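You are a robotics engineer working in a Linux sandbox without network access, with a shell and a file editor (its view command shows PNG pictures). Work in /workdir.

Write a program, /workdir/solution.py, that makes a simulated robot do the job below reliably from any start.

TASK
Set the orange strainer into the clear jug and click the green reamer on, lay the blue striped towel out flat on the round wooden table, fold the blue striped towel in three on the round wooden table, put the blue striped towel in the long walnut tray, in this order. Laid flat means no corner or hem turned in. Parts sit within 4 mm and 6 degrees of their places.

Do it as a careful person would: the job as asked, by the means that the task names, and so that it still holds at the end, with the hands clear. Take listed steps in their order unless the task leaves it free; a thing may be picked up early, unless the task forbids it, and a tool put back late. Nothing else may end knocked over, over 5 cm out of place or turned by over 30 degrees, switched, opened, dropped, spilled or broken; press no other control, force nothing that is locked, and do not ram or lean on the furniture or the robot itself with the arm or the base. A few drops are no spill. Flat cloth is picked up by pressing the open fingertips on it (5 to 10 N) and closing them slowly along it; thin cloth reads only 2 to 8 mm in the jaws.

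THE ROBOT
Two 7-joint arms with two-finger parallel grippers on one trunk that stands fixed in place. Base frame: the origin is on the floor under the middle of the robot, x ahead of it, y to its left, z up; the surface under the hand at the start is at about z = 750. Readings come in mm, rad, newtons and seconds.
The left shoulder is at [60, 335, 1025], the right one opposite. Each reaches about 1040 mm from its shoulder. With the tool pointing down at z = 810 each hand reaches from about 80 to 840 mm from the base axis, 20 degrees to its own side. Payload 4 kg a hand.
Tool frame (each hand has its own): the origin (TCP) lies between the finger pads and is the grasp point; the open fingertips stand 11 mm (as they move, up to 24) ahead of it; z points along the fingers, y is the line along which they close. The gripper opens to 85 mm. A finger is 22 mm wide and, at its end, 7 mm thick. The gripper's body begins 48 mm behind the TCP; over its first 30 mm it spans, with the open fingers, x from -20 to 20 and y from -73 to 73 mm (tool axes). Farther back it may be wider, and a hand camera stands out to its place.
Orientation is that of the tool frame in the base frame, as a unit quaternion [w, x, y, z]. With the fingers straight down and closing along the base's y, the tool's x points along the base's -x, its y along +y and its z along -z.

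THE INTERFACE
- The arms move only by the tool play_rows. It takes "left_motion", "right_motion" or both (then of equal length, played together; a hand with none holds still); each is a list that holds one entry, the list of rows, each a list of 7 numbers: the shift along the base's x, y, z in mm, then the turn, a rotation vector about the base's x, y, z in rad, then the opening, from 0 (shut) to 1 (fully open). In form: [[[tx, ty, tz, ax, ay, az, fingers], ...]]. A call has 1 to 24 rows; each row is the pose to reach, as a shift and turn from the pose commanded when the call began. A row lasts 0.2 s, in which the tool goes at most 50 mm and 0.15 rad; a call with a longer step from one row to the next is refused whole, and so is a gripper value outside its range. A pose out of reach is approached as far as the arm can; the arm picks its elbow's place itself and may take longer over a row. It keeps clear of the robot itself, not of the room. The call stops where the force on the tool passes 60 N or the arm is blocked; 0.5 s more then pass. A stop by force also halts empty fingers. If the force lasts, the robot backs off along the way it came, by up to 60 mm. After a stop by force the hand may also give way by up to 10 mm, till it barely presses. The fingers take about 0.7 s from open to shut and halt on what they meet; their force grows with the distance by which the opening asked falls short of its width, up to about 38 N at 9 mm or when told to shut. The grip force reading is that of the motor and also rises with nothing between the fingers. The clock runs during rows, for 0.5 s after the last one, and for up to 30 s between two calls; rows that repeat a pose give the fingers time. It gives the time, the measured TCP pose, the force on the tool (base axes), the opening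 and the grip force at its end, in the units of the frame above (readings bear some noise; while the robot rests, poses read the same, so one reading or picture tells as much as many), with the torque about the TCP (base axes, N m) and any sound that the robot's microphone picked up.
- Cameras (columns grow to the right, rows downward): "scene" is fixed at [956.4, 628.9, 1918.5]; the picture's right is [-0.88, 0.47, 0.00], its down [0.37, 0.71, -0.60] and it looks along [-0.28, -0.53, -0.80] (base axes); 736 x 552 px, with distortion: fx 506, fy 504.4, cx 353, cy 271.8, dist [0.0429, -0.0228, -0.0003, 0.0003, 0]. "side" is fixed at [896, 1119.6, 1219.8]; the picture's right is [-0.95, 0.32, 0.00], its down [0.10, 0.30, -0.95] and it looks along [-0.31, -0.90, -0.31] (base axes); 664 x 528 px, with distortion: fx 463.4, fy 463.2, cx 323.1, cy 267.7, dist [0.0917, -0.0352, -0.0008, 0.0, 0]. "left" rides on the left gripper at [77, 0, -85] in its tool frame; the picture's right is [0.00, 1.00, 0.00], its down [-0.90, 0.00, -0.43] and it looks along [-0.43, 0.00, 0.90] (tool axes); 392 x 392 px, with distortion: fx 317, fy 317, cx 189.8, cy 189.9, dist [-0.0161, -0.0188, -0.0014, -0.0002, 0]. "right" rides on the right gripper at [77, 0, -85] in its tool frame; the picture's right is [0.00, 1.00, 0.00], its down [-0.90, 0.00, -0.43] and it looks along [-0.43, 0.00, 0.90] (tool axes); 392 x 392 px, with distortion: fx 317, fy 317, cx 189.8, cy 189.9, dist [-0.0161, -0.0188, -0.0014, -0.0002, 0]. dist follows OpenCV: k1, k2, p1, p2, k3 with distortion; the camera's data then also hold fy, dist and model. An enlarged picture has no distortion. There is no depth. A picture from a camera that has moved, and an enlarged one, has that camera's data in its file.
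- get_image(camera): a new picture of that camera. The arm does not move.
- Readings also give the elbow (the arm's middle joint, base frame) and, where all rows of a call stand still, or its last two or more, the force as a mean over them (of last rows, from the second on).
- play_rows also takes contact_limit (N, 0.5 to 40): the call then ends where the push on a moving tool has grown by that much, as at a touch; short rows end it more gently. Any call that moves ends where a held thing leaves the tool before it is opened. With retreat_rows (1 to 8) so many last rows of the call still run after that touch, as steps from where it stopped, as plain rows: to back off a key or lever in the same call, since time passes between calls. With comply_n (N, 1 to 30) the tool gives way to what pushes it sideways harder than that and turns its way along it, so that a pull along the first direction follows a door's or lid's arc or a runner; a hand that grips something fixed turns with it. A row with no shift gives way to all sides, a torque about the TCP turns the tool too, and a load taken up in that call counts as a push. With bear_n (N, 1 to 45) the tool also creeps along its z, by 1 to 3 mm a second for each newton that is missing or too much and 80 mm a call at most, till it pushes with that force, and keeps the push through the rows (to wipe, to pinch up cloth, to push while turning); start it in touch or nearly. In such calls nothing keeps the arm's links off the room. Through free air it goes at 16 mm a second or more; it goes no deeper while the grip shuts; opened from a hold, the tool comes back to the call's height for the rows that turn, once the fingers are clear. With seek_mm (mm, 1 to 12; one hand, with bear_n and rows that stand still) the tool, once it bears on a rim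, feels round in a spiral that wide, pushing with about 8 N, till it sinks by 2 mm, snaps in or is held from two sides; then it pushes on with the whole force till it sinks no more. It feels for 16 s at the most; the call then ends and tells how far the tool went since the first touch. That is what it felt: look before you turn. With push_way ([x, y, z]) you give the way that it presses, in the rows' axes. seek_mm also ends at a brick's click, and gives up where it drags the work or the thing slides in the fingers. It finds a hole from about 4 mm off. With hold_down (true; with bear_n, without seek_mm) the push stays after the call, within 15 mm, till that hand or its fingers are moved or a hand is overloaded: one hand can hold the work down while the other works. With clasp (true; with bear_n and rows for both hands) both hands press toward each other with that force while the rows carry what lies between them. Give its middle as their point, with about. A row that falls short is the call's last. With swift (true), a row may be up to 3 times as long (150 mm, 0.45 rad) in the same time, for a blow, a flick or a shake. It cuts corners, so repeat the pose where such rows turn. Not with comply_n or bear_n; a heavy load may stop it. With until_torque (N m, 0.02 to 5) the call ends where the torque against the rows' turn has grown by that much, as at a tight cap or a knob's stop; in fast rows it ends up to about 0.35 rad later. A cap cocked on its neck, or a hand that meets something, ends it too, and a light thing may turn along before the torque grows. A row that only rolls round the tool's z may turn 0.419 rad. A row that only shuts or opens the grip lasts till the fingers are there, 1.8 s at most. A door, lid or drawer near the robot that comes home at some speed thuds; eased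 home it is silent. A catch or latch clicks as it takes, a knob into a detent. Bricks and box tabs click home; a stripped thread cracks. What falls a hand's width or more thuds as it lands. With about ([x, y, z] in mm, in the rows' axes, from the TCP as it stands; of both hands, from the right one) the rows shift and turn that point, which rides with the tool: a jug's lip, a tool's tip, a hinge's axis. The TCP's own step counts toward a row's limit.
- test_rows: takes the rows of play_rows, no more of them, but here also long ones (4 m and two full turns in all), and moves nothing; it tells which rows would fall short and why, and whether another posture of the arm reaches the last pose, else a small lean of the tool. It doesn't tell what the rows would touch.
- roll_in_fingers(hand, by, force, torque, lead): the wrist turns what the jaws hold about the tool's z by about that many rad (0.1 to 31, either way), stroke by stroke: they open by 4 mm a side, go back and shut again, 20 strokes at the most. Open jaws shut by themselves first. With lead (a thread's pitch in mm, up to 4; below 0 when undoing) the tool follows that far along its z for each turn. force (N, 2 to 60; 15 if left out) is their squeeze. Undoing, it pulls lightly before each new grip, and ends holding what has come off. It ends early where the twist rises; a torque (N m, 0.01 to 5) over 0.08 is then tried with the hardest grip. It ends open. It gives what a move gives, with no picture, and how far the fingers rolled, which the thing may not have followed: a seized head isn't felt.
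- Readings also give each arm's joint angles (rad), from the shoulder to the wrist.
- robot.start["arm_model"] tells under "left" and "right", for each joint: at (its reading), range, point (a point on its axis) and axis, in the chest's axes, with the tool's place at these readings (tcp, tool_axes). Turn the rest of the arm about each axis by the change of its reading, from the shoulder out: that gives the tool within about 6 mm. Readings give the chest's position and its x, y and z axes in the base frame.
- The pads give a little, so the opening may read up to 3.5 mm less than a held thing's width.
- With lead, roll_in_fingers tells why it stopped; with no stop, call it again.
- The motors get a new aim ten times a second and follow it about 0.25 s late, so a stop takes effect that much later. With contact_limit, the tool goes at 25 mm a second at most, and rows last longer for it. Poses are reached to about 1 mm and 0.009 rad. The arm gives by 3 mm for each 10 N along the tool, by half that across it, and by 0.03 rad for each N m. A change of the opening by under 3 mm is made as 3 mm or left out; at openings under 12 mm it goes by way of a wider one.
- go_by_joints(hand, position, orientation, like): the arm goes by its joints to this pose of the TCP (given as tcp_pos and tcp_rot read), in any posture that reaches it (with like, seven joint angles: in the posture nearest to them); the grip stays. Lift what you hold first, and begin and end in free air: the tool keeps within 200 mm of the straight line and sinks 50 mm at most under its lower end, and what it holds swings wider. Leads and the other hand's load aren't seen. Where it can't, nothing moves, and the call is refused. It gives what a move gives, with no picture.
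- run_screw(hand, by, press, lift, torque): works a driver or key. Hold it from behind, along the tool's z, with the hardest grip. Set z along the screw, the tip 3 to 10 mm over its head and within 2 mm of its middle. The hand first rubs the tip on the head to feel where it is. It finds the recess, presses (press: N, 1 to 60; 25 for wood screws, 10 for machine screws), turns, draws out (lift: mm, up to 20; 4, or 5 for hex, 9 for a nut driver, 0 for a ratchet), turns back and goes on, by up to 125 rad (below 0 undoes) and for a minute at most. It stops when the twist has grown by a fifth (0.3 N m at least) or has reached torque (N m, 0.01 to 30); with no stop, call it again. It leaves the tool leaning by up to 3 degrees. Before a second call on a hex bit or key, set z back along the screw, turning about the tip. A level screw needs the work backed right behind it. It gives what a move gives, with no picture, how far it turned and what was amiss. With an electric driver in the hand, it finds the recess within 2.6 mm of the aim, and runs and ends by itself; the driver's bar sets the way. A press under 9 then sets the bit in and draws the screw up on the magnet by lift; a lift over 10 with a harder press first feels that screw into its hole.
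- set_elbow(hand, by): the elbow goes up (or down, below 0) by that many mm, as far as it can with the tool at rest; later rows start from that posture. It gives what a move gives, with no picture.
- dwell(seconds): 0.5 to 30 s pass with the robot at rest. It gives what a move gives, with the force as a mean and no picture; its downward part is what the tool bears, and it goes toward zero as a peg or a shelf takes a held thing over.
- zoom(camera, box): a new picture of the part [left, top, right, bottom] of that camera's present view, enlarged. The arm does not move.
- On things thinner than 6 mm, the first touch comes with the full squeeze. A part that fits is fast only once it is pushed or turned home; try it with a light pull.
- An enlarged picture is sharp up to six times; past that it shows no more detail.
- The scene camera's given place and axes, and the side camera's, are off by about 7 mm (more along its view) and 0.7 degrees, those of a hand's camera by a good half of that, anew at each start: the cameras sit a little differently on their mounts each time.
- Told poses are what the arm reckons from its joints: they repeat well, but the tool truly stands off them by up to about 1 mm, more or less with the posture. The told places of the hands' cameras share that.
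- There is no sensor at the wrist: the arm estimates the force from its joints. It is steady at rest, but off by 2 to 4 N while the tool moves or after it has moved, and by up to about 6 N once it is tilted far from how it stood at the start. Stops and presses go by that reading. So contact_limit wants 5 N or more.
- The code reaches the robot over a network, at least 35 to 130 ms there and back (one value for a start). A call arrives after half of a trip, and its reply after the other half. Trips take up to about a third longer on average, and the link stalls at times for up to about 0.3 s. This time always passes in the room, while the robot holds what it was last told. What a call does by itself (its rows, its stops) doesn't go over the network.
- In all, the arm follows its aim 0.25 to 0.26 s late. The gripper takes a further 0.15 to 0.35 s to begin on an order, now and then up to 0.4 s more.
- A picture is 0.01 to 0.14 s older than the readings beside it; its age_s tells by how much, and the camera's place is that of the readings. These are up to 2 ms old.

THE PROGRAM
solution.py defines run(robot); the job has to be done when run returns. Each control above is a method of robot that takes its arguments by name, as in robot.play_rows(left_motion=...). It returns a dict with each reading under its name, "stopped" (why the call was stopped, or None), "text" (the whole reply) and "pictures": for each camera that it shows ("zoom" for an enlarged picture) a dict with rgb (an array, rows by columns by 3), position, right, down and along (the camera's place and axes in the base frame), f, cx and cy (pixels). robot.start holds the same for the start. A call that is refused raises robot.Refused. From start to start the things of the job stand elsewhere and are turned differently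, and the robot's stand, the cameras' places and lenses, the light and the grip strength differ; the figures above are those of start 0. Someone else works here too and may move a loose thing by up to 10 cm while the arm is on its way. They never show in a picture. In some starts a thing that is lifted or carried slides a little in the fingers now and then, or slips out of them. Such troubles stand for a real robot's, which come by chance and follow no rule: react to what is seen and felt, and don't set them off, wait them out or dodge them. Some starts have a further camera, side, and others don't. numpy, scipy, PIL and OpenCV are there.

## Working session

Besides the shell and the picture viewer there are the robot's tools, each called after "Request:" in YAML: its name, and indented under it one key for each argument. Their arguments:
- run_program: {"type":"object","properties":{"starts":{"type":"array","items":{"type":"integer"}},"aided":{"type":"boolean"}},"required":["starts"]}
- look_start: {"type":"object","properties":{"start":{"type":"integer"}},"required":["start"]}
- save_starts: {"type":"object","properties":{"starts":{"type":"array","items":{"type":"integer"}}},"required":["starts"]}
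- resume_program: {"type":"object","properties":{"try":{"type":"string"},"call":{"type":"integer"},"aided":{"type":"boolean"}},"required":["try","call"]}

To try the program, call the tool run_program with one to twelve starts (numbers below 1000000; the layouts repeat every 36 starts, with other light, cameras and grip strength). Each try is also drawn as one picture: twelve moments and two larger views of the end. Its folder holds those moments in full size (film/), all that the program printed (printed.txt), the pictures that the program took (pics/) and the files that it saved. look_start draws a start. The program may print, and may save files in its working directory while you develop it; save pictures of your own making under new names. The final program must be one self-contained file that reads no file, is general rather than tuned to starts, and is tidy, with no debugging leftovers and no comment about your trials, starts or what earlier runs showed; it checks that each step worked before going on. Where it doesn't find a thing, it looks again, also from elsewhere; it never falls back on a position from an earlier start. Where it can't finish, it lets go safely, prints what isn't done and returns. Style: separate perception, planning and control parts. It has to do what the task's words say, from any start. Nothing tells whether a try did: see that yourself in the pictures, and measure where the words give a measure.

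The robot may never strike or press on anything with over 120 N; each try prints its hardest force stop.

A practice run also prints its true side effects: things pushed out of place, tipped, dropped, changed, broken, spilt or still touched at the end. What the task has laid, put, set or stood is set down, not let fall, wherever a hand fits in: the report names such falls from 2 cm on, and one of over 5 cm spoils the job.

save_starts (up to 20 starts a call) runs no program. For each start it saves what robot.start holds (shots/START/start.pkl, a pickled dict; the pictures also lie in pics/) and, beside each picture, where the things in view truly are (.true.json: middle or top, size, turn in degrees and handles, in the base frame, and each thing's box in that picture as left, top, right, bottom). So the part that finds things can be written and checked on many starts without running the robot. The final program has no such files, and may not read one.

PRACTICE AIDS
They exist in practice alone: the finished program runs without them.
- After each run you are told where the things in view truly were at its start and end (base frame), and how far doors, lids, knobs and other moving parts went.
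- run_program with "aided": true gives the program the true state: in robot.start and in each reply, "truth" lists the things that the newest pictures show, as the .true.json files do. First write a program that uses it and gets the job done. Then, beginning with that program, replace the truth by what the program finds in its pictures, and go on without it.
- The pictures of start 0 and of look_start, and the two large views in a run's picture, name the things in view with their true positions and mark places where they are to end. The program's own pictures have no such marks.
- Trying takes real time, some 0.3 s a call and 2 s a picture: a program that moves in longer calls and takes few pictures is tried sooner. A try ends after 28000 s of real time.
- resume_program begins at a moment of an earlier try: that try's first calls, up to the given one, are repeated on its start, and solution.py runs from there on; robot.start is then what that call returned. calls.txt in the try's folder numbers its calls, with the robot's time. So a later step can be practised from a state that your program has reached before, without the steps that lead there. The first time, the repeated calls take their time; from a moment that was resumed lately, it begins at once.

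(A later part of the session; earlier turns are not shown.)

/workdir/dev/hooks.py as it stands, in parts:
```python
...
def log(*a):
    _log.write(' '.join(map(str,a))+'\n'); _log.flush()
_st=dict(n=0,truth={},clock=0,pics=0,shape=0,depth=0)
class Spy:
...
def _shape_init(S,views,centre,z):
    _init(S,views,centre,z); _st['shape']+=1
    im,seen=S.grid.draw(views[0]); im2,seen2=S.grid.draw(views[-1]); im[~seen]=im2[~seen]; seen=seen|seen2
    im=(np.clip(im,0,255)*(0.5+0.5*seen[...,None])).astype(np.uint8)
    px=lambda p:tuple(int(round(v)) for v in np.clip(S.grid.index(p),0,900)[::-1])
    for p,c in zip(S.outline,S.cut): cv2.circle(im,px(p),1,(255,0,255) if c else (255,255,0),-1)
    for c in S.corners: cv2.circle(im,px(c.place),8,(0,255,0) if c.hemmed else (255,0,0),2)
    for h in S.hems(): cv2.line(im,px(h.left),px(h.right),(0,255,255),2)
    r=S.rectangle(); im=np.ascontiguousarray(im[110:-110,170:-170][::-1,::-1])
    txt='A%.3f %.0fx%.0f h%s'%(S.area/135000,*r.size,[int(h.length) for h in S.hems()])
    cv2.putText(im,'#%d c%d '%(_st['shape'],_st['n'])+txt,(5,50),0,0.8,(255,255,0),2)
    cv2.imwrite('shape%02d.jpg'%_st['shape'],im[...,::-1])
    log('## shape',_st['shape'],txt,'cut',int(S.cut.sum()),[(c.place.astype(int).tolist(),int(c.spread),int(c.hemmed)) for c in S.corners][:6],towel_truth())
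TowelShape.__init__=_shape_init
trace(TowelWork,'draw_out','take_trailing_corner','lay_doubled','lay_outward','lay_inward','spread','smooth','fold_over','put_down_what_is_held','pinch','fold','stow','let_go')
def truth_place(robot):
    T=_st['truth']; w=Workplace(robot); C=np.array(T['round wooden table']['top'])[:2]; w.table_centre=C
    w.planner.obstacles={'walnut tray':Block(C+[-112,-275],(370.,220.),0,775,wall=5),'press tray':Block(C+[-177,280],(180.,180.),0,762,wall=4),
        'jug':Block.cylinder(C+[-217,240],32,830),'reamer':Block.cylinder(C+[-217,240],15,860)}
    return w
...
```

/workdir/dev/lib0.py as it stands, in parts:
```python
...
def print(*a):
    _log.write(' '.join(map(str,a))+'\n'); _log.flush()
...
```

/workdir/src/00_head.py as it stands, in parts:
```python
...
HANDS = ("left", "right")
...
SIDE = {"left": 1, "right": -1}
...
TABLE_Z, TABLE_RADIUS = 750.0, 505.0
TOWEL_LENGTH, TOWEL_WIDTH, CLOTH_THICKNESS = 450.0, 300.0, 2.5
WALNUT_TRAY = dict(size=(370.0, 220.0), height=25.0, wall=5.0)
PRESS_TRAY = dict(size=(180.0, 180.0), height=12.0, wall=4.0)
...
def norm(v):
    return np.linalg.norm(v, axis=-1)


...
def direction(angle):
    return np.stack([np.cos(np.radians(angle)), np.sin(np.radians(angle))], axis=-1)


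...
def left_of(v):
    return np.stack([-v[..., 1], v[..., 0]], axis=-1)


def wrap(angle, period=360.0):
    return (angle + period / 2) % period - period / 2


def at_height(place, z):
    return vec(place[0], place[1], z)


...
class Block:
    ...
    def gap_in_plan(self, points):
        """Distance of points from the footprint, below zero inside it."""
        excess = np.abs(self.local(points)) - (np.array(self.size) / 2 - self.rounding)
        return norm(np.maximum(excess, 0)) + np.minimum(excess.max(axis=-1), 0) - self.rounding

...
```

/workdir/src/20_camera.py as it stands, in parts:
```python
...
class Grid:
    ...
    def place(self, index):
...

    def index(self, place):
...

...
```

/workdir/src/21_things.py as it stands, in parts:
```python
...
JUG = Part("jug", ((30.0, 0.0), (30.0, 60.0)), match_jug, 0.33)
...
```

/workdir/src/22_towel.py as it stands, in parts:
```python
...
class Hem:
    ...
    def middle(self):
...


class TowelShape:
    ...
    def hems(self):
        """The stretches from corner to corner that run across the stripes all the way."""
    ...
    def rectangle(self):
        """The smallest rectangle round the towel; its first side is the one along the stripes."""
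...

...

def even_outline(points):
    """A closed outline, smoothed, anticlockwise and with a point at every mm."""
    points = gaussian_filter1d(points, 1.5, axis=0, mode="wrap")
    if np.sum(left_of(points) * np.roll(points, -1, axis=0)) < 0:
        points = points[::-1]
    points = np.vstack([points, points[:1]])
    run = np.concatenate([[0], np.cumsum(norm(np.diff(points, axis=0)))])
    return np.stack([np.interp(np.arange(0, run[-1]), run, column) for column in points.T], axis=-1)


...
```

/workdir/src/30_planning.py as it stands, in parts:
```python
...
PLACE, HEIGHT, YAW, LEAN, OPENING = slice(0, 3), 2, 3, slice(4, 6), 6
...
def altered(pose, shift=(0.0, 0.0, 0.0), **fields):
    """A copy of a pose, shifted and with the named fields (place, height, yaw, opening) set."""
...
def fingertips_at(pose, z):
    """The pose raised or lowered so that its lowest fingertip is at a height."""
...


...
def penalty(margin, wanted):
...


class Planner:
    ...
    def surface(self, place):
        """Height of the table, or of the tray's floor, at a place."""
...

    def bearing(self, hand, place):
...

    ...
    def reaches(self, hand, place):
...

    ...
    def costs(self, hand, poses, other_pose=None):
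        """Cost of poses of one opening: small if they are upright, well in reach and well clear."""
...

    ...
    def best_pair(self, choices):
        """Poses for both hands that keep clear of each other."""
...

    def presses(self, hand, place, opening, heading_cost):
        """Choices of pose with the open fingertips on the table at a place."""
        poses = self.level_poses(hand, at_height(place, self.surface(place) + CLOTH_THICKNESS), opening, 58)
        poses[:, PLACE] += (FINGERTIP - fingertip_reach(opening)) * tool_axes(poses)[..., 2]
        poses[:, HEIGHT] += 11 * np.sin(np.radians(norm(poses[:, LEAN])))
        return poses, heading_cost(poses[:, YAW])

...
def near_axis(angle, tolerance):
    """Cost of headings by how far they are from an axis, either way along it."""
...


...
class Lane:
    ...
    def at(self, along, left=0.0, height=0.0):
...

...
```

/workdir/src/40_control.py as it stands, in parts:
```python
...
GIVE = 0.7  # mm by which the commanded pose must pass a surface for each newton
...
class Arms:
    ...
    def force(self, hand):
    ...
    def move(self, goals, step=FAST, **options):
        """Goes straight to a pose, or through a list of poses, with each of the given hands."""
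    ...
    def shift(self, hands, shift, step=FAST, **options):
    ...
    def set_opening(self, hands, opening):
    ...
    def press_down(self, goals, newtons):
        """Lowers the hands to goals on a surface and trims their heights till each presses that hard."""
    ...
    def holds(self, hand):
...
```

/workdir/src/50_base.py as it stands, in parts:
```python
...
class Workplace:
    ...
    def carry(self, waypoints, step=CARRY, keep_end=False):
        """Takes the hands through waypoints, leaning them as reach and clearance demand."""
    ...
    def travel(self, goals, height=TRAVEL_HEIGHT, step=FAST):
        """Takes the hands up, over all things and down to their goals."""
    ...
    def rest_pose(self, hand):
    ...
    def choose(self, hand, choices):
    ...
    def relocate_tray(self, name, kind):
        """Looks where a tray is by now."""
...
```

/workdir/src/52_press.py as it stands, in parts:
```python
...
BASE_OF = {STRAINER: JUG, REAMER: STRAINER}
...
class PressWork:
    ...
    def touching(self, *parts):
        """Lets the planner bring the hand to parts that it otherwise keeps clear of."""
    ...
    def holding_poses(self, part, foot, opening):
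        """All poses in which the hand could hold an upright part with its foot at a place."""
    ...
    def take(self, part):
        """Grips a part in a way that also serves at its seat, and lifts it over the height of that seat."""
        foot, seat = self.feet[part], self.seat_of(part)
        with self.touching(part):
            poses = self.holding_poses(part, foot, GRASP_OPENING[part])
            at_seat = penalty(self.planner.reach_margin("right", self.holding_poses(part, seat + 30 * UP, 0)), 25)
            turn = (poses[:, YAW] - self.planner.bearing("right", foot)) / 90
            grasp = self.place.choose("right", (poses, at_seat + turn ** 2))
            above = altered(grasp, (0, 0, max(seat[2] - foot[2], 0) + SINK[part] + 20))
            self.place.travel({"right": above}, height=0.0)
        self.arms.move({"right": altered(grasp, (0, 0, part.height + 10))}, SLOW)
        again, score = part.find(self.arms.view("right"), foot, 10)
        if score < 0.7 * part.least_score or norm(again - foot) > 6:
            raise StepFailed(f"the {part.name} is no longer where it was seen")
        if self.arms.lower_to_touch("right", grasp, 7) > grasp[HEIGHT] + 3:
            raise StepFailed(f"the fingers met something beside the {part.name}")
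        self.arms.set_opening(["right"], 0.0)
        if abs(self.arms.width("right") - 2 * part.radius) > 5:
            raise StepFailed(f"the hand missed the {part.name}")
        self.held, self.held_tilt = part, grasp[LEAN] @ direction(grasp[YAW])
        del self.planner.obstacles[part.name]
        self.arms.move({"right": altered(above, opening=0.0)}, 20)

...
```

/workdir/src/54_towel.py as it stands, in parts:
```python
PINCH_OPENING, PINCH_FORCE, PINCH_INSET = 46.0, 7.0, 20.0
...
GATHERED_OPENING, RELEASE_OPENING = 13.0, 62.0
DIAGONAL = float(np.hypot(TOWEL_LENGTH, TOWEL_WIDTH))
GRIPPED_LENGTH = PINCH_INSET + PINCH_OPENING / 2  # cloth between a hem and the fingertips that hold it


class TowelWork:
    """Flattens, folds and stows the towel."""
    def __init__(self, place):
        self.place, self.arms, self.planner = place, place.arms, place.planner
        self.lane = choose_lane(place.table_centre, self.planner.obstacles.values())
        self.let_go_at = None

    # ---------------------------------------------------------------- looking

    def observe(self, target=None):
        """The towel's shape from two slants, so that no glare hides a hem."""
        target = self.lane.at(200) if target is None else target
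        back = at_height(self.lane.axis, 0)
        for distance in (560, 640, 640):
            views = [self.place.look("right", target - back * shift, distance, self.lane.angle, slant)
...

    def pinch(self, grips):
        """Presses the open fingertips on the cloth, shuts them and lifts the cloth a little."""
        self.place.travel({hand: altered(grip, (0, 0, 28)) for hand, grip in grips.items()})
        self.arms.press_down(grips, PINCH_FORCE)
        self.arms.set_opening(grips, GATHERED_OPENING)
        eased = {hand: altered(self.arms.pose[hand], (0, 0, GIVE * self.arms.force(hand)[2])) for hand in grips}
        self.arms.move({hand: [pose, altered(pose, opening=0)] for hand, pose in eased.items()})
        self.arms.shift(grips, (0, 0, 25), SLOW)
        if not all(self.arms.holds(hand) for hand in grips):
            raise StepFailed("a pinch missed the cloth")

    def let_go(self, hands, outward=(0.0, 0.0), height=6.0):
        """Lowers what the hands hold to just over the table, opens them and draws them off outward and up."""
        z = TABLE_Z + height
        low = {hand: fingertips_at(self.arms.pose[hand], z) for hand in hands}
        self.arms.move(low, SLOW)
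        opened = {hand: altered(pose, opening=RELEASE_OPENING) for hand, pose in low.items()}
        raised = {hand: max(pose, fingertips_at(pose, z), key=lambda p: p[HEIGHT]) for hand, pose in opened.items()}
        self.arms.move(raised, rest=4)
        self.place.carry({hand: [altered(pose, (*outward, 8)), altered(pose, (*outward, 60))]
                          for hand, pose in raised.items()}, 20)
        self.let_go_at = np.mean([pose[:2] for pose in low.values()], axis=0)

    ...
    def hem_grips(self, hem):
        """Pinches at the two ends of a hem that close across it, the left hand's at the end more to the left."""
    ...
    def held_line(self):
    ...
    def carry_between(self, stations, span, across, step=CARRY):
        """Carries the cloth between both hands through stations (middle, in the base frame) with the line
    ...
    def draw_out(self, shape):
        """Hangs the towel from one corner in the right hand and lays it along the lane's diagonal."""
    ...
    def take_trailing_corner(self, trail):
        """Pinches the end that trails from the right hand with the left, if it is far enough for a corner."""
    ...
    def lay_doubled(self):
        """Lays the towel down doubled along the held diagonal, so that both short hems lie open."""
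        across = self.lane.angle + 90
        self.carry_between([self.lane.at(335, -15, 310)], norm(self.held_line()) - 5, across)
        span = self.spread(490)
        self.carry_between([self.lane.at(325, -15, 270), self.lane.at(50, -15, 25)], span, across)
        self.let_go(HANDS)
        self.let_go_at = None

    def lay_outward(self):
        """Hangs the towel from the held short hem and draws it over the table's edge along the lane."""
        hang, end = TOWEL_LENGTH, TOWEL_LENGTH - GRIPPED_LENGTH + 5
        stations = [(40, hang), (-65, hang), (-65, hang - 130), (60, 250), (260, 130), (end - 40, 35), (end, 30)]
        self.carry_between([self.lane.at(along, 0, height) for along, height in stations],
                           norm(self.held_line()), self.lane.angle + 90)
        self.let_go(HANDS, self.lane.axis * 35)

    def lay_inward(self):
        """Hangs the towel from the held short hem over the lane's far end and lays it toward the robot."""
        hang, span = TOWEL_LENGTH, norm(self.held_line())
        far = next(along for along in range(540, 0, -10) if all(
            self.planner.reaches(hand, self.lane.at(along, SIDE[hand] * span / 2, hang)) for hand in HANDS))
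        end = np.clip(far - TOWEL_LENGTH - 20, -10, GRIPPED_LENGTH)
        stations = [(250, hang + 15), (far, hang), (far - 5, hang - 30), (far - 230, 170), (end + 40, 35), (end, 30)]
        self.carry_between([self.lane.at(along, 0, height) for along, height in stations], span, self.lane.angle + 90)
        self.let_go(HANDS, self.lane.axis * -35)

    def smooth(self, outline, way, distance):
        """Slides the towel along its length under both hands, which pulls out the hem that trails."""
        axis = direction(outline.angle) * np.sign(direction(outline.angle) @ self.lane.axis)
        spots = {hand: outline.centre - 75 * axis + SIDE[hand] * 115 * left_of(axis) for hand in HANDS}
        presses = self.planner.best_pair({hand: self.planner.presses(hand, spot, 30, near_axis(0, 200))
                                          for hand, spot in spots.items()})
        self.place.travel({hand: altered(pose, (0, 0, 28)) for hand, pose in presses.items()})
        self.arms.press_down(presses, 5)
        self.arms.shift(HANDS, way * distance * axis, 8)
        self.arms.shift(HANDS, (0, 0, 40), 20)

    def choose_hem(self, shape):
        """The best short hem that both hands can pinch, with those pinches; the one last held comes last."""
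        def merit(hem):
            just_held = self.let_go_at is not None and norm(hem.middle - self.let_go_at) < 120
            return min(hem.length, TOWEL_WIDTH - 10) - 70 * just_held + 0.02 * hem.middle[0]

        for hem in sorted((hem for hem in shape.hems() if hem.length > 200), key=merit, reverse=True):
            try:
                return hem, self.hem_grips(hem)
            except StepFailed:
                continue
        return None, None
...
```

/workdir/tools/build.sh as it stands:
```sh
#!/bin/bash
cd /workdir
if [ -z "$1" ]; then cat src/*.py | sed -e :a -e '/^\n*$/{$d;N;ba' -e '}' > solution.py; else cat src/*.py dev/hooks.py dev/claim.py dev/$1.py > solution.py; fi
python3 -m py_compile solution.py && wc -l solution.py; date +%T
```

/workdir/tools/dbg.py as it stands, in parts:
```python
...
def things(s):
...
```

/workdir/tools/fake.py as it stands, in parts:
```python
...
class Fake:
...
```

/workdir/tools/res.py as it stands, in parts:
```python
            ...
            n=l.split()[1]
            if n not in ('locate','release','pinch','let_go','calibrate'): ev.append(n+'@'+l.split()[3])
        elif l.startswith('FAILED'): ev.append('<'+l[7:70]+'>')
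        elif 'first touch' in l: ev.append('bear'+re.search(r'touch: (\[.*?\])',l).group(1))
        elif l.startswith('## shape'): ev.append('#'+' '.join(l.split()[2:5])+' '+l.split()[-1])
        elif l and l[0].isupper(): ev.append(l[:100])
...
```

View /workdir/view/m.png

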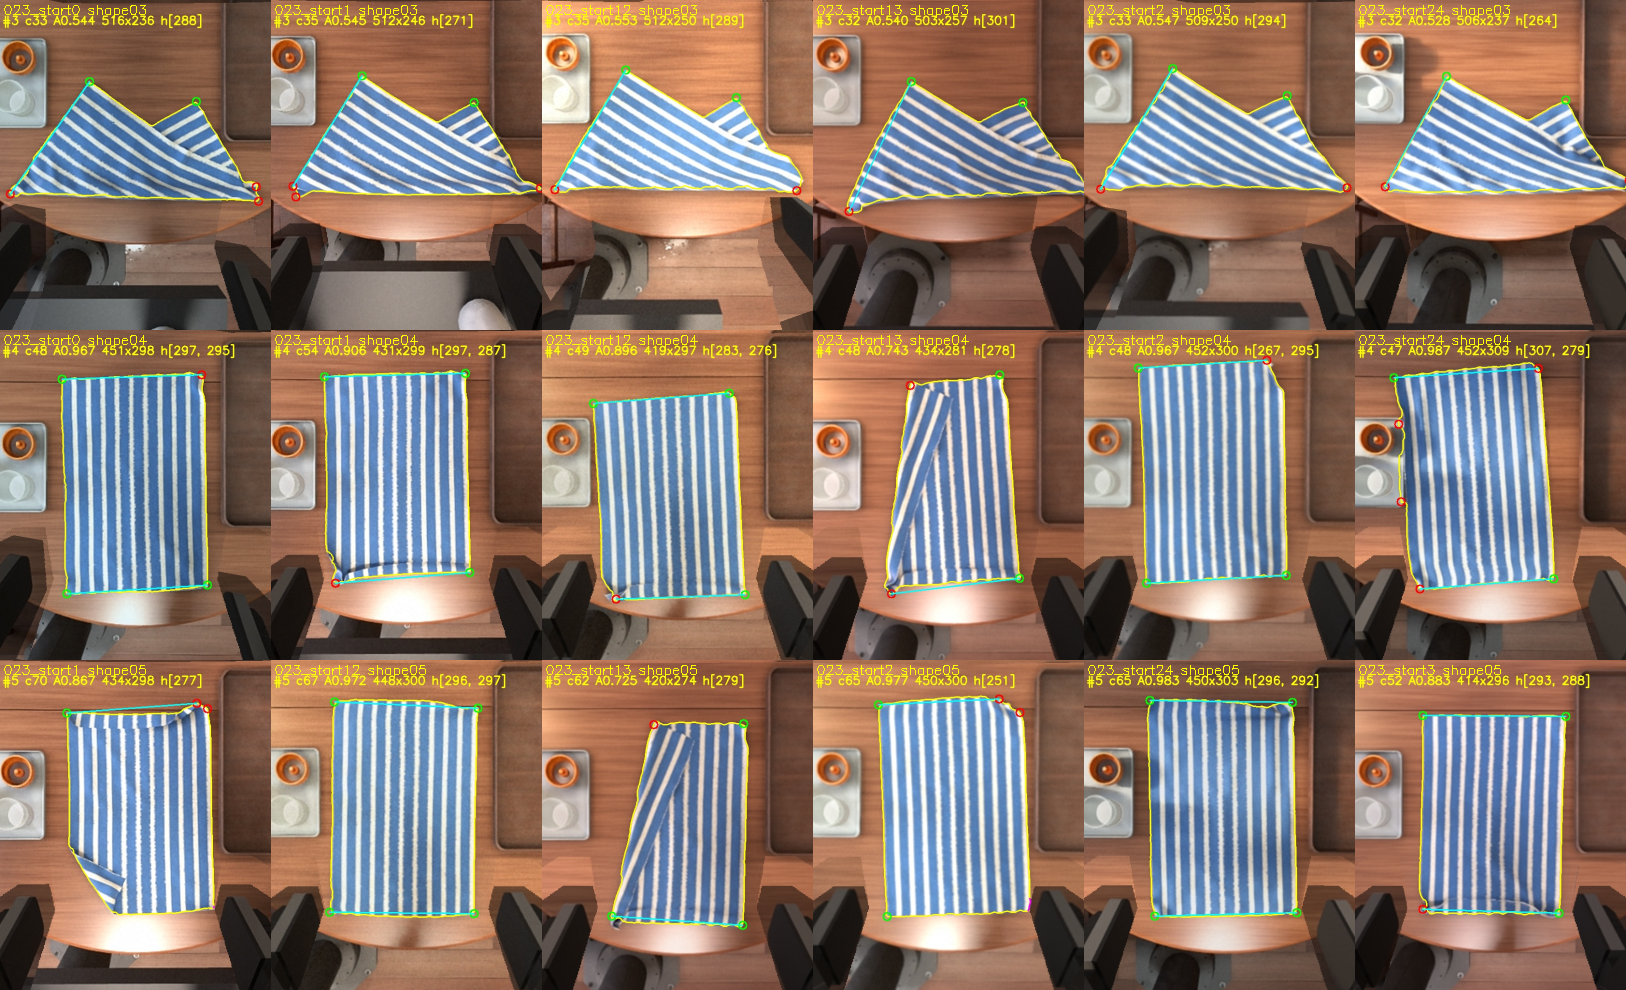

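```bash
cd /workdir && cp -r src src_bak_1815 && python3 - <<'E'
import re
p='src/54_towel.py'; s=open(p).read()
s=s.replace('''    def pinch(self, grips):
        """Presses the open fingertips on the cloth, shuts them and lifts the cloth a little."""
        self.place.travel({hand: altered(grip, (0, 0, 28)) for hand, grip in grips.items()})
        self.arms.press_down(grips, PINCH_FORCE)
        self.arms.set_opening(grips, GATHERED_OPENING)
        eased = {hand: altered(self.arms.pose[hand], (0, 0, GIVE * self.arms.force(hand)[2])) for hand in grips}
        self.arms.move({hand: [pose, altered(pose, opening=0)] for hand, pose in eased.items()})
''','''    def pinch(self, grips, stages=(GATHERED_OPENING,)):
        """Presses the open fingertips on the cloth, shuts them by stages and lifts the cloth a little."""
        self.place.travel({hand: altered(grip, (0, 0, 28)) for hand, grip in grips.items()})
        self.arms.press_down(grips, PINCH_FORCE)
        for opening in stages:
            self.arms.set_opening(grips, opening)
            excess = {hand: self.arms.force(hand)[2] - PINCH_FORCE * (opening != stages[-1]) for hand in grips}
            self.arms.move({hand: altered(self.arms.pose[hand], (0, 0, 0.5 * GIVE * excess[hand])) for hand in grips})
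        self.arms.set_opening(grips, 0.0)
''')
s=s.replace('''        z = TABLE_Z + height
        low = {hand: fingertips_at(self.arms.pose[hand], z) for hand in hands}
''','''        z = max(self.planner.surface(self.arms.pose[hand]) for hand in hands) + height
        low = {hand: fingertips_at(self.arms.pose[hand], z) for hand in hands}
''')
a=s.index('    def lay_outward(self):'); 
s=s[:a]+'''    def lay_outward(self):
        """Hangs the towel from the held short hem over the lane's near end and lays it away from the robot."""
        end = HANGING_LENGTH + 42
        stations = [(20, HANGING_LENGTH + 45), (-10, HANGING_LENGTH + 30), (50, HANGING_LENGTH - 30), (260, 170),
                    (end - 40, 40), (end, 30)]
        self.carry_between([self.lane.at(along, 0, height) for along, height in stations],
                           norm(self.held_line()), self.lane.angle + 90)
        self.let_go(HANDS, self.lane.axis * 35, HEM_RELEASE_HEIGHT)

    def lay_inward(self):
        """Hangs the towel from the held short hem over the lane's far end and lays it toward the robot."""
        hang, span = HANGING_LENGTH + 30, norm(self.held_line())
        far = next(along for along in range(500, 0, -10) if all(
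            self.planner.reaches(hand, self.lane.at(along, SIDE[hand] * span / 2, hang)) for hand in HANDS))
        end = np.clip(far - TOWEL_LENGTH - 20, -10, 10)
        stations = [(250, hang + 15), (far, hang), (far - 5, hang - 20), (far - 230, 170), (end + 40, 40), (end, 30)]
        self.carry_between([self.lane.at(along, 0, height) for along, height in stations], span, self.lane.angle + 90)
        self.let_go(HANDS, self.lane.axis * -35, HEM_RELEASE_HEIGHT)

    def pull_straight(self, outline, way):
        """Slides the towel under both hands by one short hem, which pulls out the ridges at the other."""
        axis, (length, width) = direction(outline.angle), outline.size
        spots = {hand: outline.centre + way * (length / 2 - 24) * axis + SIDE[hand] * (width / 2 - 25) * left_of(axis)
                 for hand in HANDS}
        presses = self.planner.best_pair({hand: self.planner.presses(hand, spot, 20.0, near_axis(0, 200))
                                          for hand, spot in spots.items()})
        self.place.travel({hand: altered(pose, (0, 0, 40)) for hand, pose in presses.items()})
        self.arms.press_down(presses, 5)
        self.arms.shift(HANDS, way * PULL * axis, 8)
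        self.arms.shift(HANDS, (0, 0, 40), 20)

    def choose_hem(self, shape):
        """The best short hem that both hands can pinch, with those pinches; the one last held comes last."""
        def merit(hem):
            just_held = self.let_go_at is not None and norm(hem.middle - self.let_go_at) < 120
            return min(hem.length, TOWEL_WIDTH - 10) - 70 * just_held + 0.02 * hem.middle[0]

        for hem in sorted((hem for hem in shape.hems() if hem.length > 200), key=merit, reverse=True):
            with suppress(StepFailed):
                return hem, self.hem_grips(hem)
        return None, None

    def flatten_once(self, shape):
        """Does the next thing that opens the towel."""
        nearly_flat, way, self.pull_way = shape.area > 0.87 * TOWEL_AREA, self.pull_way, 0
        self.vain_lays *= not nearly_flat
        if nearly_flat and way:
            return self.pull_straight(shape.rectangle(), way)
        hem, grips = self.choose_hem(shape) if self.vain_lays < 2 else (None, None)
        if hem:
            self.vain_lays += 1
            self.pinch(grips)
            is_far_hem = (hem.inward_left + hem.inward_right) @ self.lane.axis < 0
            self.lay_outward() if is_far_hem else self.lay_inward()
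            self.pull_way = -1 if is_far_hem else 1
            return
        self.vain_lays = 0
        if self.take_trailing_corner(self.draw_out(shape)):
            self.lay_doubled()
        else:
            self.let_go(["right"])

    # ---------------------------------------------------------------- folding and stowing

    def fold(self, outline):
        """Lifts the towel across its far third's crease and lays that crease on the near hem, in a zigzag."""
        axis, (length, width) = direction(outline.angle), outline.size
        crease = outline.centre + (length / 2 - THIRD) * axis
        self.pinch(self.planner.best_pair({
            hand: self.planner.presses(hand, crease + SIDE[hand] * (width / 2 - PINCH_INSET) * left_of(axis),
                                       PINCH_OPENING, near_axis(outline.angle + 90, 20)) for hand in HANDS}))
        arc = [(60, 80), (150, 110), (230, 70), (2 * THIRD - PINCH_OPENING / 2, 28)]
        self.carry_between([at_height(crease - back * axis, TABLE_Z + rise) for back, rise in arc],
                           norm(self.held_line()), outline.angle + 90, step=20)
        self.let_go(HANDS, -25 * axis, 12.0)
        self.expected = at_height(outline.centre - THIRD * axis, TABLE_Z)

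    def stow(self, outline):
        """Hangs the folded towel from its left end and lays it along the tray, away from the robot."""
        tray = self.planner.obstacles["walnut tray"]
        end = left_of(direction(outline.angle))
        spot = outline.centre + (outline.size[1] / 2 - STRIP_INSET) * end
        self.pinch({"right": self.place.choose("right", self.planner.presses(
            "right", spot, STRIP_OPENING, lambda yaw: (wrap(yaw - outline.angle) / 8) ** 2))}, STRIP_STAGES)
        pose, hang = self.arms.pose["right"], TOWEL_WIDTH - STRIP_INSET - STRIP_OPENING / 2
        lifted = altered(pose, place=at_height(outline.centre + 30 * end, TABLE_Z + hang + 90))
        self.place.carry({"right": [altered(pose, (*(-30 * end), 110)), lifted]})
        last = hang - TOWEL_WIDTH / 2 + 12
        stations = [(-135, hang + 80), (-135, hang + 5), (-115, hang - 30), (-20, hang - 130), (last - 25, 50), (last, 30)]
        self.expected = at_height(tray.centre, TABLE_Z)
        self.place.carry({"right": [altered(pose, yaw=tray.angle - 90, place=at_height(
            tray.centre + along * direction(tray.angle), TABLE_Z + tray.wall + height)) for along, height in stations]}, 24)
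        self.let_go(["right"], 12 * direction(tray.angle), 14.0)

    # ---------------------------------------------------------------- recovering

    def put_down_what_is_held(self):
        for hand in HANDS:
            if not self.arms.holds(hand):
                pose = self.arms.pose[hand]
                self.arms.move({hand: altered(pose, opening=RELEASE_OPENING)})
                self.place.travel({hand: self.place.rest_pose(hand)})
        holding = [hand for hand in HANDS if self.arms.holds(hand)]
        if not holding:
            return
        if max(self.arms.pose[hand][HEIGHT] for hand in holding) > TABLE_Z + 60:
            offsets = {hand: SIDE[hand] * (min(norm(self.held_line()), 240) / 2 if len(holding) == 2 else 0)
                       for hand in holding}
            self.place.carry({hand: [altered(self.arms.pose[hand], place=self.lane.at(along, left, height))
                                     for along, height in ((40, 520), (330, 30))] for hand, left in offsets.items()})
        self.let_go(holding)

    # ---------------------------------------------------------------- the steps

    def lies_free(self, shape):
        """Whether the towel lies along the lane, wholly on the table and clear of all things."""
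        return (norm(shape.outline - self.place.table_centre).max() < TABLE_RADIUS
                and abs(wrap(shape.rectangle().angle - self.lane.angle, 180)) < 20
                and all(block.gap_in_plan(shape.outline).min() > 0 for block in self.planner.obstacles.values()))

    def next_step(self):
        """Looks at the towel and does what is next; tells whether it was already stowed."""
        shape = self.observe()
        self.expected = self.lane.at(200)
        if self.done and is_folded(shape):
            tray = self.place.relocate_tray("walnut tray", WALNUT_TRAY)
            if self.done == 2 and tray.gap_in_plan(shape.outline).max() < 0:
                self.done = 3
                return True
            if self.lies_free(shape):
                self.done = 2
                self.stow(shape.rectangle())
                return False
        if is_flat(shape) and self.lies_free(shape):
            self.done = 1
            self.fold(shape.rectangle())
        else:
            self.done = 0
            self.flatten_once(shape)
        return False
'''
s=s.replace('''GRIPPED_LENGTH = PINCH_INSET + PINCH_OPENING / 2  # cloth between a hem and the fingertips that hold it
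''','''THIRD = TOWEL_LENGTH / 3
HANGING_LENGTH = TOWEL_LENGTH - PINCH_INSET - PINCH_OPENING / 2  # of the cloth below fingers that hold a short hem
HEM_RELEASE_HEIGHT, PULL = 18.0, 48.0
STRIP_OPENING, STRIP_INSET, STRIP_STAGES = 70.0, 32.0, (46.0, 22.0)
''')
s=s.replace('''        self.let_go_at = None

    # ---------------------------------------------------------------- looking

    def observe(self, target=None):
        """The towel's shape from two slants, so that no glare hides a hem."""
        target = self.lane.at(200) if target is None else target
        back = at_height(self.lane.axis, 0)
''','''        self.expected, self.let_go_at = self.lane.at(200), None
        self.done, self.vain_lays, self.pull_way = 0, 0, 0

    # ---------------------------------------------------------------- looking

    def observe(self):
        """The towel's shape from two slants, so that no glare hides a hem."""
        target, back = self.expected, at_height(self.lane.axis, 0)
''')
s=s.replace('''        self.let_go(HANDS)
        self.let_go_at = None
''','''        self.let_go(HANDS)
        self.expected, self.let_go_at = self.lane.at(90), None
''')
open(p,'w').write(s)

p='src/22_towel.py'; s=open(p).read()
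s=s.replace('''def even_outline(points):''','''def four_sides(shape):
    """Lengths of the four straight sides that fit the outline best, those along the stripes first, and how far
    the outline stays inside of them at the worst."""
    box = shape.rectangle()
    local, lines = box.local(shape.outline), []
    for quarter in range(4):
        normal = direction(90.0 * quarter)
        depth, width = box.size[quarter % 2] / 2, box.size[1 - quarter % 2] / 2
        near = local[(local @ normal > depth - 45) & (np.abs(local @ left_of(normal)) < width - 30)]
        if len(near) < width:
            return np.zeros(4), np.inf
        line = np.polyfit(near @ left_of(normal), near @ normal, 1)
        for _ in range(3):
            kept = near[near @ normal > np.polyval(line, near @ left_of(normal)) - 2]
            line = np.polyfit(kept @ left_of(normal), kept @ normal, 1)
        lines.append((normal - line[0] * left_of(normal), line[1]))
    corners = np.array([np.linalg.solve([a, b], [p, q]) for (a, p), (b, q) in zip(lines, lines[1:] + lines[:1])])
    sides = np.roll(corners, -1, axis=0) - corners
    border = (corners + np.linspace(0, 1, 60)[:, None, None] * sides).reshape(-1, 2)
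    return norm(sides)[[0, 2, 1, 3]], cdist(border, local).min(axis=1).max()


def is_flat(shape):
    sides, gap = four_sides(shape)
    return not shape.cut.any() and gap < 10 and min(sides[:2]) > TOWEL_LENGTH - 9 and min(sides[2:]) > TOWEL_WIDTH - 8


def is_folded(shape):
    length, width = shape.rectangle().size
    return (not shape.cut.any() and 135 < length < 182 and TOWEL_WIDTH - 25 < width < TOWEL_WIDTH + 25
            and shape.area > 0.85 * length * width)


def even_outline(points):''')
open(p,'w').write(s)
p='src/00_head.py'; s=open(p).read()
s=s.replace('''WALNUT_TRAY =''','''TOWEL_AREA = TOWEL_LENGTH * TOWEL_WIDTH
WALNUT_TRAY =''',1)
open(p,'w').write(s)

p='dev/hooks.py'; s=open(p).read()
s=s.replace("""txt='A%.3f %.0fx%.0f h%s'%(S.area/135000,*r.size,[int(h.length) for h in S.hems()])""",
"""q,g=four_sides(S); txt='A%.3f %.0fx%.0f q%.0fx%.0f/%.0f h%s'%(S.area/135000,*r.size,min(q[:2]),min(q[2:]),g,[int(h.length) for h in S.hems()])""")
s=s.replace("'smooth','fold_over',","'pull_straight',")
s=s.replace("cv2.putText(im,'#%d c%d '%(_st['shape'],_st['n'])+txt,(5,50),0,0.8,(255,255,0),2)","cv2.putText(im,'#%d '%(_st['shape'])+txt.split(' h')[0],(5,55),0,0.85,(255,255,0),2)")
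open(p,'w').write(s)
p='tools/res.py'; s=open(p).read()
s=s.replace("'pinch','let_go','calibrate')","'pinch','let_go','calibrate','spread','take_trailing_corner')")
s=s.replace("ev.append('#'+' '.join(l.split()[2:5])+' '+l.split()[-1])","ev.append('#'+' '.join(l.split()[2:6 if float(l.split()[3][1:])>0.8 else 5])+(' '+l.split()[-2][3:]+'/'+l.split()[-1][4:] if 'open' in l else ''))")
open(p,'w').write(s)
E
cat > dev/t1.py <<'E'
def run(robot):
    robot=Spy(robot); w=truth_place(robot)
    tw=TowelWork(w); log('lane',tw.lane.origin-w.table_centre,tw.lane.angle)
    for i in range(9):
        try:
            if _st['clock']>380: tw.observe(); break
            if tw.next_step(): log('STOWED'); break
            if tw.done==2: tw.observe(); break
        except StepFailed as e:
            log('FAILED',e); tw.put_down_what_is_held()
E
bash tools/build.sh t1; cat tools/fake.py | head -40
```

```text
1744 solution.py
18:11:29
# quick kinematic fake: checks for python errors, row limits and timing of planner
import pickle,sys,time,numpy as np,cv2,json
from scipy.spatial.transform import Rotation as R
class Refused(Exception): pass
class Fake:
    Refused=Refused
    def __init__(s,n):
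        s.start=pickle.load(open(f'/workdir/shots/{n}/start.pkl','rb')); s.r=dict(s.start)
        s.start['truth']=json.load(open(f'/workdir/shots/{n}/pics/000_scene.true.json'))['things']
        s.t=0; s.C=np.array([t for t in s.start['truth'] if t['name']=='round wooden table'][0]['top'][:2])
    def play_rows(s,left_motion=None,right_motion=None,**kw):
        r=dict(s.r); r['stopped']=None; r['text']=''
        for h,m in (('left',left_motion),('right',right_motion)):
            if m is None: continue
            m=np.array(m[0]); assert 1<=len(m)<=24,len(m)
            k=3 if kw.get('swift') else 1
            d=np.diff(np.vstack([np.zeros(3),m[:,:3]]),axis=0); assert np.linalg.norm(d,axis=1).max()<=50*k,np.linalg.norm(d,axis=1)
            rs=R.from_rotvec(np.vstack([np.zeros(3),m[:,3:6]])); assert (rs[1:]*rs[:-1].inv()).magnitude().max()<=0.15*k,(rs[1:]*rs[:-1].inv()).magnitude()
            r[h+'_tcp_pos']=np.array(r[h+'_tcp_pos'])+m[-1,:3]
            r[h+'_tcp_rot']=np.roll((rs[-1]*R.from_quat(np.roll(r[h+'_tcp_rot'],-1))).as_quat(),1)
            r[h+'_gripper_width']=max(m[-1,6]*85,2.4); r[h+'_contact_force']=[0,0,0]
            n=len(m)
        s.t+=n*0.2+0.5; r['clock']=s.t; s.r=r; return r
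    def set_elbow(s,hand,by): return s.r
    def get_image(s,camera):
        M=R.from_quat(np.roll(s.r[camera+'_tcp_rot'],-1)).as_matrix(); p=np.array(s.r[camera+'_tcp_pos'])+M@[77,0,-85]
        ax=np.array([[0,1,0],[-.903,0,-.43],[-.43,0,.903]])@M.T
        v,u=np.indices((392,392)); d=np.dstack([(u-190)/317,(v-190)/317,np.ones_like(u)])@ax
        P=p+d*((752-p[2])/d[...,2:]); q=P[...,:2]-s.C-[-200,0]
        im=np.zeros((392,392,3),np.uint8); im[:]=(170,130,90)
        ins=(abs(q[...,0])<225)&(abs(q[...,1])<150); im[ins]=(60,100,190); im[ins&(abs((q[...,1]+150)%33.3-25)<7)]=(220,220,220)
        pic=dict(rgb=im,position=p,right=ax[0],down=ax[1],along=ax[2],f=317,cx=190,cy=190)
        return dict(s.r,pictures={camera:pic},clock=s.t,stopped=None,text='')
```

```bash
cd /workdir && tail -n +41 tools/fake.py; cat > /tmp/f1.py <<'E'
import sys,os; os.chdir('/tmp'); 
exec(open('/workdir/tools/fake.py').read().split("if __name__")[0])
exec(open('/workdir/solution.py').read())
for n in (0,1,12,24,13):
    f=Fake(n); robot=Spy(f); w=truth_place(robot); tw=TowelWork(w); t0=time.time()
    def tryit(name,fn):
        t=f.t; c=time.time()
        try: fn(); print(n,name,'ok %.0fs cpu %.1f'%(f.t-t,time.time()-c),*[tw.arms.pose[h] for h in HANDS])
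        except StepFailed as e: print(n,name,'FAIL',e)
    s=tw.observe(); print(four_sides(s),is_flat(s),tw.lies_free(s)); r=s.rectangle()
    hems=sorted(s.hems(),key=lambda h:h.middle[0])
    tryit('out',lambda:(tw.pinch(tw.hem_grips(hems[1])),tw.lay_outward()))
    tryit('pull-',lambda:tw.pull_straight(replace(r,centre=tw.lane.at(270)[:2]),-1))
    tryit('in',lambda:(tw.pinch(tw.hem_grips(hems[0])),tw.lay_inward()))
    tryit('pull+',lambda:tw.pull_straight(replace(r,centre=tw.lane.at(185)[:2]),1))
    tryit('fold',lambda:tw.fold(replace(r,centre=tw.lane.at(270)[:2])))
    tryit('stow',lambda:tw.stow(replace(r,centre=tw.lane.at(100)[:2],size=(155,300))))
E
python3 /tmp/f1.py
```

```text
(array([448.5, 448.6, 297. , 297. ]), np.float64(1.7183049511749557)) True True
0 out ok 26s cpu 2.7 [ 832.  -142.5  841.3  -90.    30.   -25.    62. ] [ 832.  -399.5  829.1  -90.    15.     0.    62. ]
0 pull- ok 13s cpu 1.1 [ 369.5 -147.5  780.4    1.5    0.     0.    20. ] [ 369.5 -394.5  780.4    0.6    0.     0.    20. ]
0 in ok 28s cpu 3.0 [ 323.  -142.5  831.1  -90.    10.   -10.    62. ] [ 323.  -399.5  828.3  -90.    -5.     0.    62. ]
0 pull+ ok 12s cpu 1.1 [ 781.6 -147.5  784.5  -25.6   19.8   -9.5   20. ] [ 781.5 -394.5  780.4   -0.     0.    -0.    20. ]
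0 fold ok 22s cpu 2.2 [ 390.5 -143.2  823.7  -90.     5.    -5.    62. ] [ 390.5 -398.8  822.3  -90.     0.     0.    62. ]
0 stow ok 34s cpu 1.6 [ 390.5 -143.2  823.7  -90.     5.    -5.    62. ] [ 778.  -556.   830.1  -90.    10.     0.    62. ]
(array([448. , 448. , 297. , 296.9]), np.float64(1.8027710098727128)) True True
1 out ok 28s cpu 3.1 [782.  -43.  832.5 -90.   20.  -10.   62. ] [ 782.  -299.   828.7  -90.     5.     0.    62. ]
1 pull- ok 13s cpu 1.2 [ 320.   -47.5  780.4 -180.7   -0.     0.    20. ] [ 320.  -294.5  780.4   -2.4    0.    -0.    20. ]
1 in ok 26s cpu 3.0 [273.  -42.8 829.7 -90.    5.   -5.   62. ] [ 273.  -299.2  828.7  -90.   -15.     0.    62. ]
1 pull+ ok 12s cpu 1.1 [731.  -47.5 781.6  -1.3   6.   -0.1  20. ] [ 731.  -294.5  780.4   -1.2    0.    -0.    20. ]
1 fold ok 22s cpu 2.1 [340.  -42.5 822.3 -90.    0.    0.   62. ] [ 340.  -299.5  822.3  -90.     0.     0.    62. ]
1 stow ok 34s cpu 1.6 [340.  -42.5 822.3 -90.    0.    0.   62. ] [ 728.  -456.   830.7  -90.     0.     5.    62. ]
(array([448.6, 448.7, 297. , 297. ]), np.float64(1.8470866730051474)) True True
12 out ok 28s cpu 2.8 [ 882.  -242.3  853.2  -90.    50.   -40.    62. ] [ 882.  -499.7  835.   -90.    25.    -5.    62. ]
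12 pull- ok 14s cpu 1.2 [ 419.5 -247.5  780.8 -180.2    2.    -0.    20. ] [ 419.5 -494.5  780.4   -1.4    0.    -0.    20. ]
12 in ok 26s cpu 2.7 [ 363.  -242.5  831.1  -90.    10.   -10.    62. ] [ 363.  -499.5  828.7  -90.     5.     0.    62. ]
12 pull+ ok 12s cpu 1.0 [ 831.6 -247.6  787.8  -33.9   34.9  -23.4   20. ] [ 831.5 -494.5  781.9   -2.5    8.    -0.3   20. ]
12 fold ok 23s cpu 2.1 [ 440.5 -243.5  825.1  -90.    10.   -10.    62. ] [ 440.5 -498.5  822.3   90.     0.     0.    62. ]
12 stow ok 31s cpu 1.6 [ 440.5 -243.5  825.1  -90.    10.   -10.    62. ] [ 828.  -656.   838.8  -90.    25.    -5.    62. ]
(array([448.6, 448.7, 297. , 297. ]), np.float64(1.7183049511750348)) True True
24 out ok 28s cpu 2.6 [932.  -42.3 847.7 -90.   45.  -15.   62. ] [ 932.  -299.7  837.2  -90.    35.     0.    62. ]
24 pull- ok 13s cpu 1.1 [469.5 -47.5 780.4   0.3   0.    0.   20. ] [ 469.5 -294.5  780.4    0.1    0.     0.    20. ]
24 in ok 28s cpu 2.9 [423.  -42.5 831.1 -90.   10.  -10.   62. ] [ 423.  -299.5  828.7  -90.     5.     0.    62. ]
24 pull+ ok 13s cpu 1.1 [881.6 -47.5 785.9 -11.2  29.4  -5.8  20. ] [ 881.5 -294.5  783.1   -2.    14.    -0.5   20. ]
24 fold ok 23s cpu 2.2 [490.5 -43.9 823.7 -90.    5.   -5.   62. ] [ 490.5 -298.1  823.7  -90.     5.     5.    62. ]
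24 stow ok 34s cpu 1.7 [490.5 -43.9 823.7 -90.    5.   -5.   62. ] [ 878.  -456.   835.7  -90.    25.     0.    62. ]
(array([448.6, 448.7, 297. , 297. ]), np.float64(1.7183049511750348)) True True
13 out ok 28s cpu 2.8 [932.  -92.5 849.3 -90.   50.  -20.   62. ] [ 932.  -349.5  837.2  -90.    35.     0.    62. ]
13 pull- ok 14s cpu 1.2 [469.5 -97.5 780.4   1.8   0.    0.   20. ] [ 469.5 -344.5  780.4   -1.1    0.    -0.    20. ]
13 in ok 28s cpu 3.0 [423.  -92.5 831.1 -90.   10.  -10.   62. ] [ 423.  -349.5  828.7  -90.     5.     0.    62. ]
13 pull+ ok 13s cpu 1.1 [881.6 -97.5 786.6 -19.1  32.1 -11.1  20. ] [ 881.5 -344.5  782.7   -0.7   12.    -0.1   20. ]
13 fold ok 23s cpu 2.2 [490.5 -93.1 824.1 -90.   10.   -5.   62. ] [ 490.5 -348.9  823.7   90.     5.     5.    62. ]
13 stow ok 32s cpu 1.6 [490.5 -93.1 824.1 -90.   10.   -5.   62. ] [ 878.  -506.   838.2  -90.    25.     0.    62. ]
```

```bash
cd /workdir && python3 - <<'E'
p='src/30_planning.py'; s=open(p).read()
s=s.replace('''    def presses(self, hand, place, opening, heading_cost):''','''    def presses(self, hand, place, opening, heading_cost=np.zeros_like):''')
s=s.replace('''        return poses, heading_cost(poses[:, YAW])''','''        return poses, heading_cost(poses[:, YAW]) + ((poses[:, YAW] - self.bearing(hand, place)) / 200) ** 2''')
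open(p,'w').write(s)
p='src/54_towel.py'; s=open(p).read()
s=s.replace('''self.planner.presses(hand, spot, 20.0, near_axis(0, 200))
                                          for hand, spot in spots.items()})''','''self.planner.presses(hand, spot, 20.0) for hand, spot in spots.items()})''')
open(p,'w').write(s)
p='src/52_press.py'; s=open(p).read()
old=s[s.index("            at_seat = penalty("):s.index("            above = altered(grasp, (0, 0, max(seat")]
s=s.replace(old,'''        with self.touching(part, JUG, BASE_OF[part]):
            at_seat = self.planner.costs("right", self.holding_poses(part, seat, 2 * part.radius + 11))
        with self.touching(part):
            grasp = self.place.choose("right", (poses, at_seat))
''') if False else s
open(p,'w').write(s)
E
bash tools/build.sh t1
```

```text
1743 solution.py
18:13:29
```

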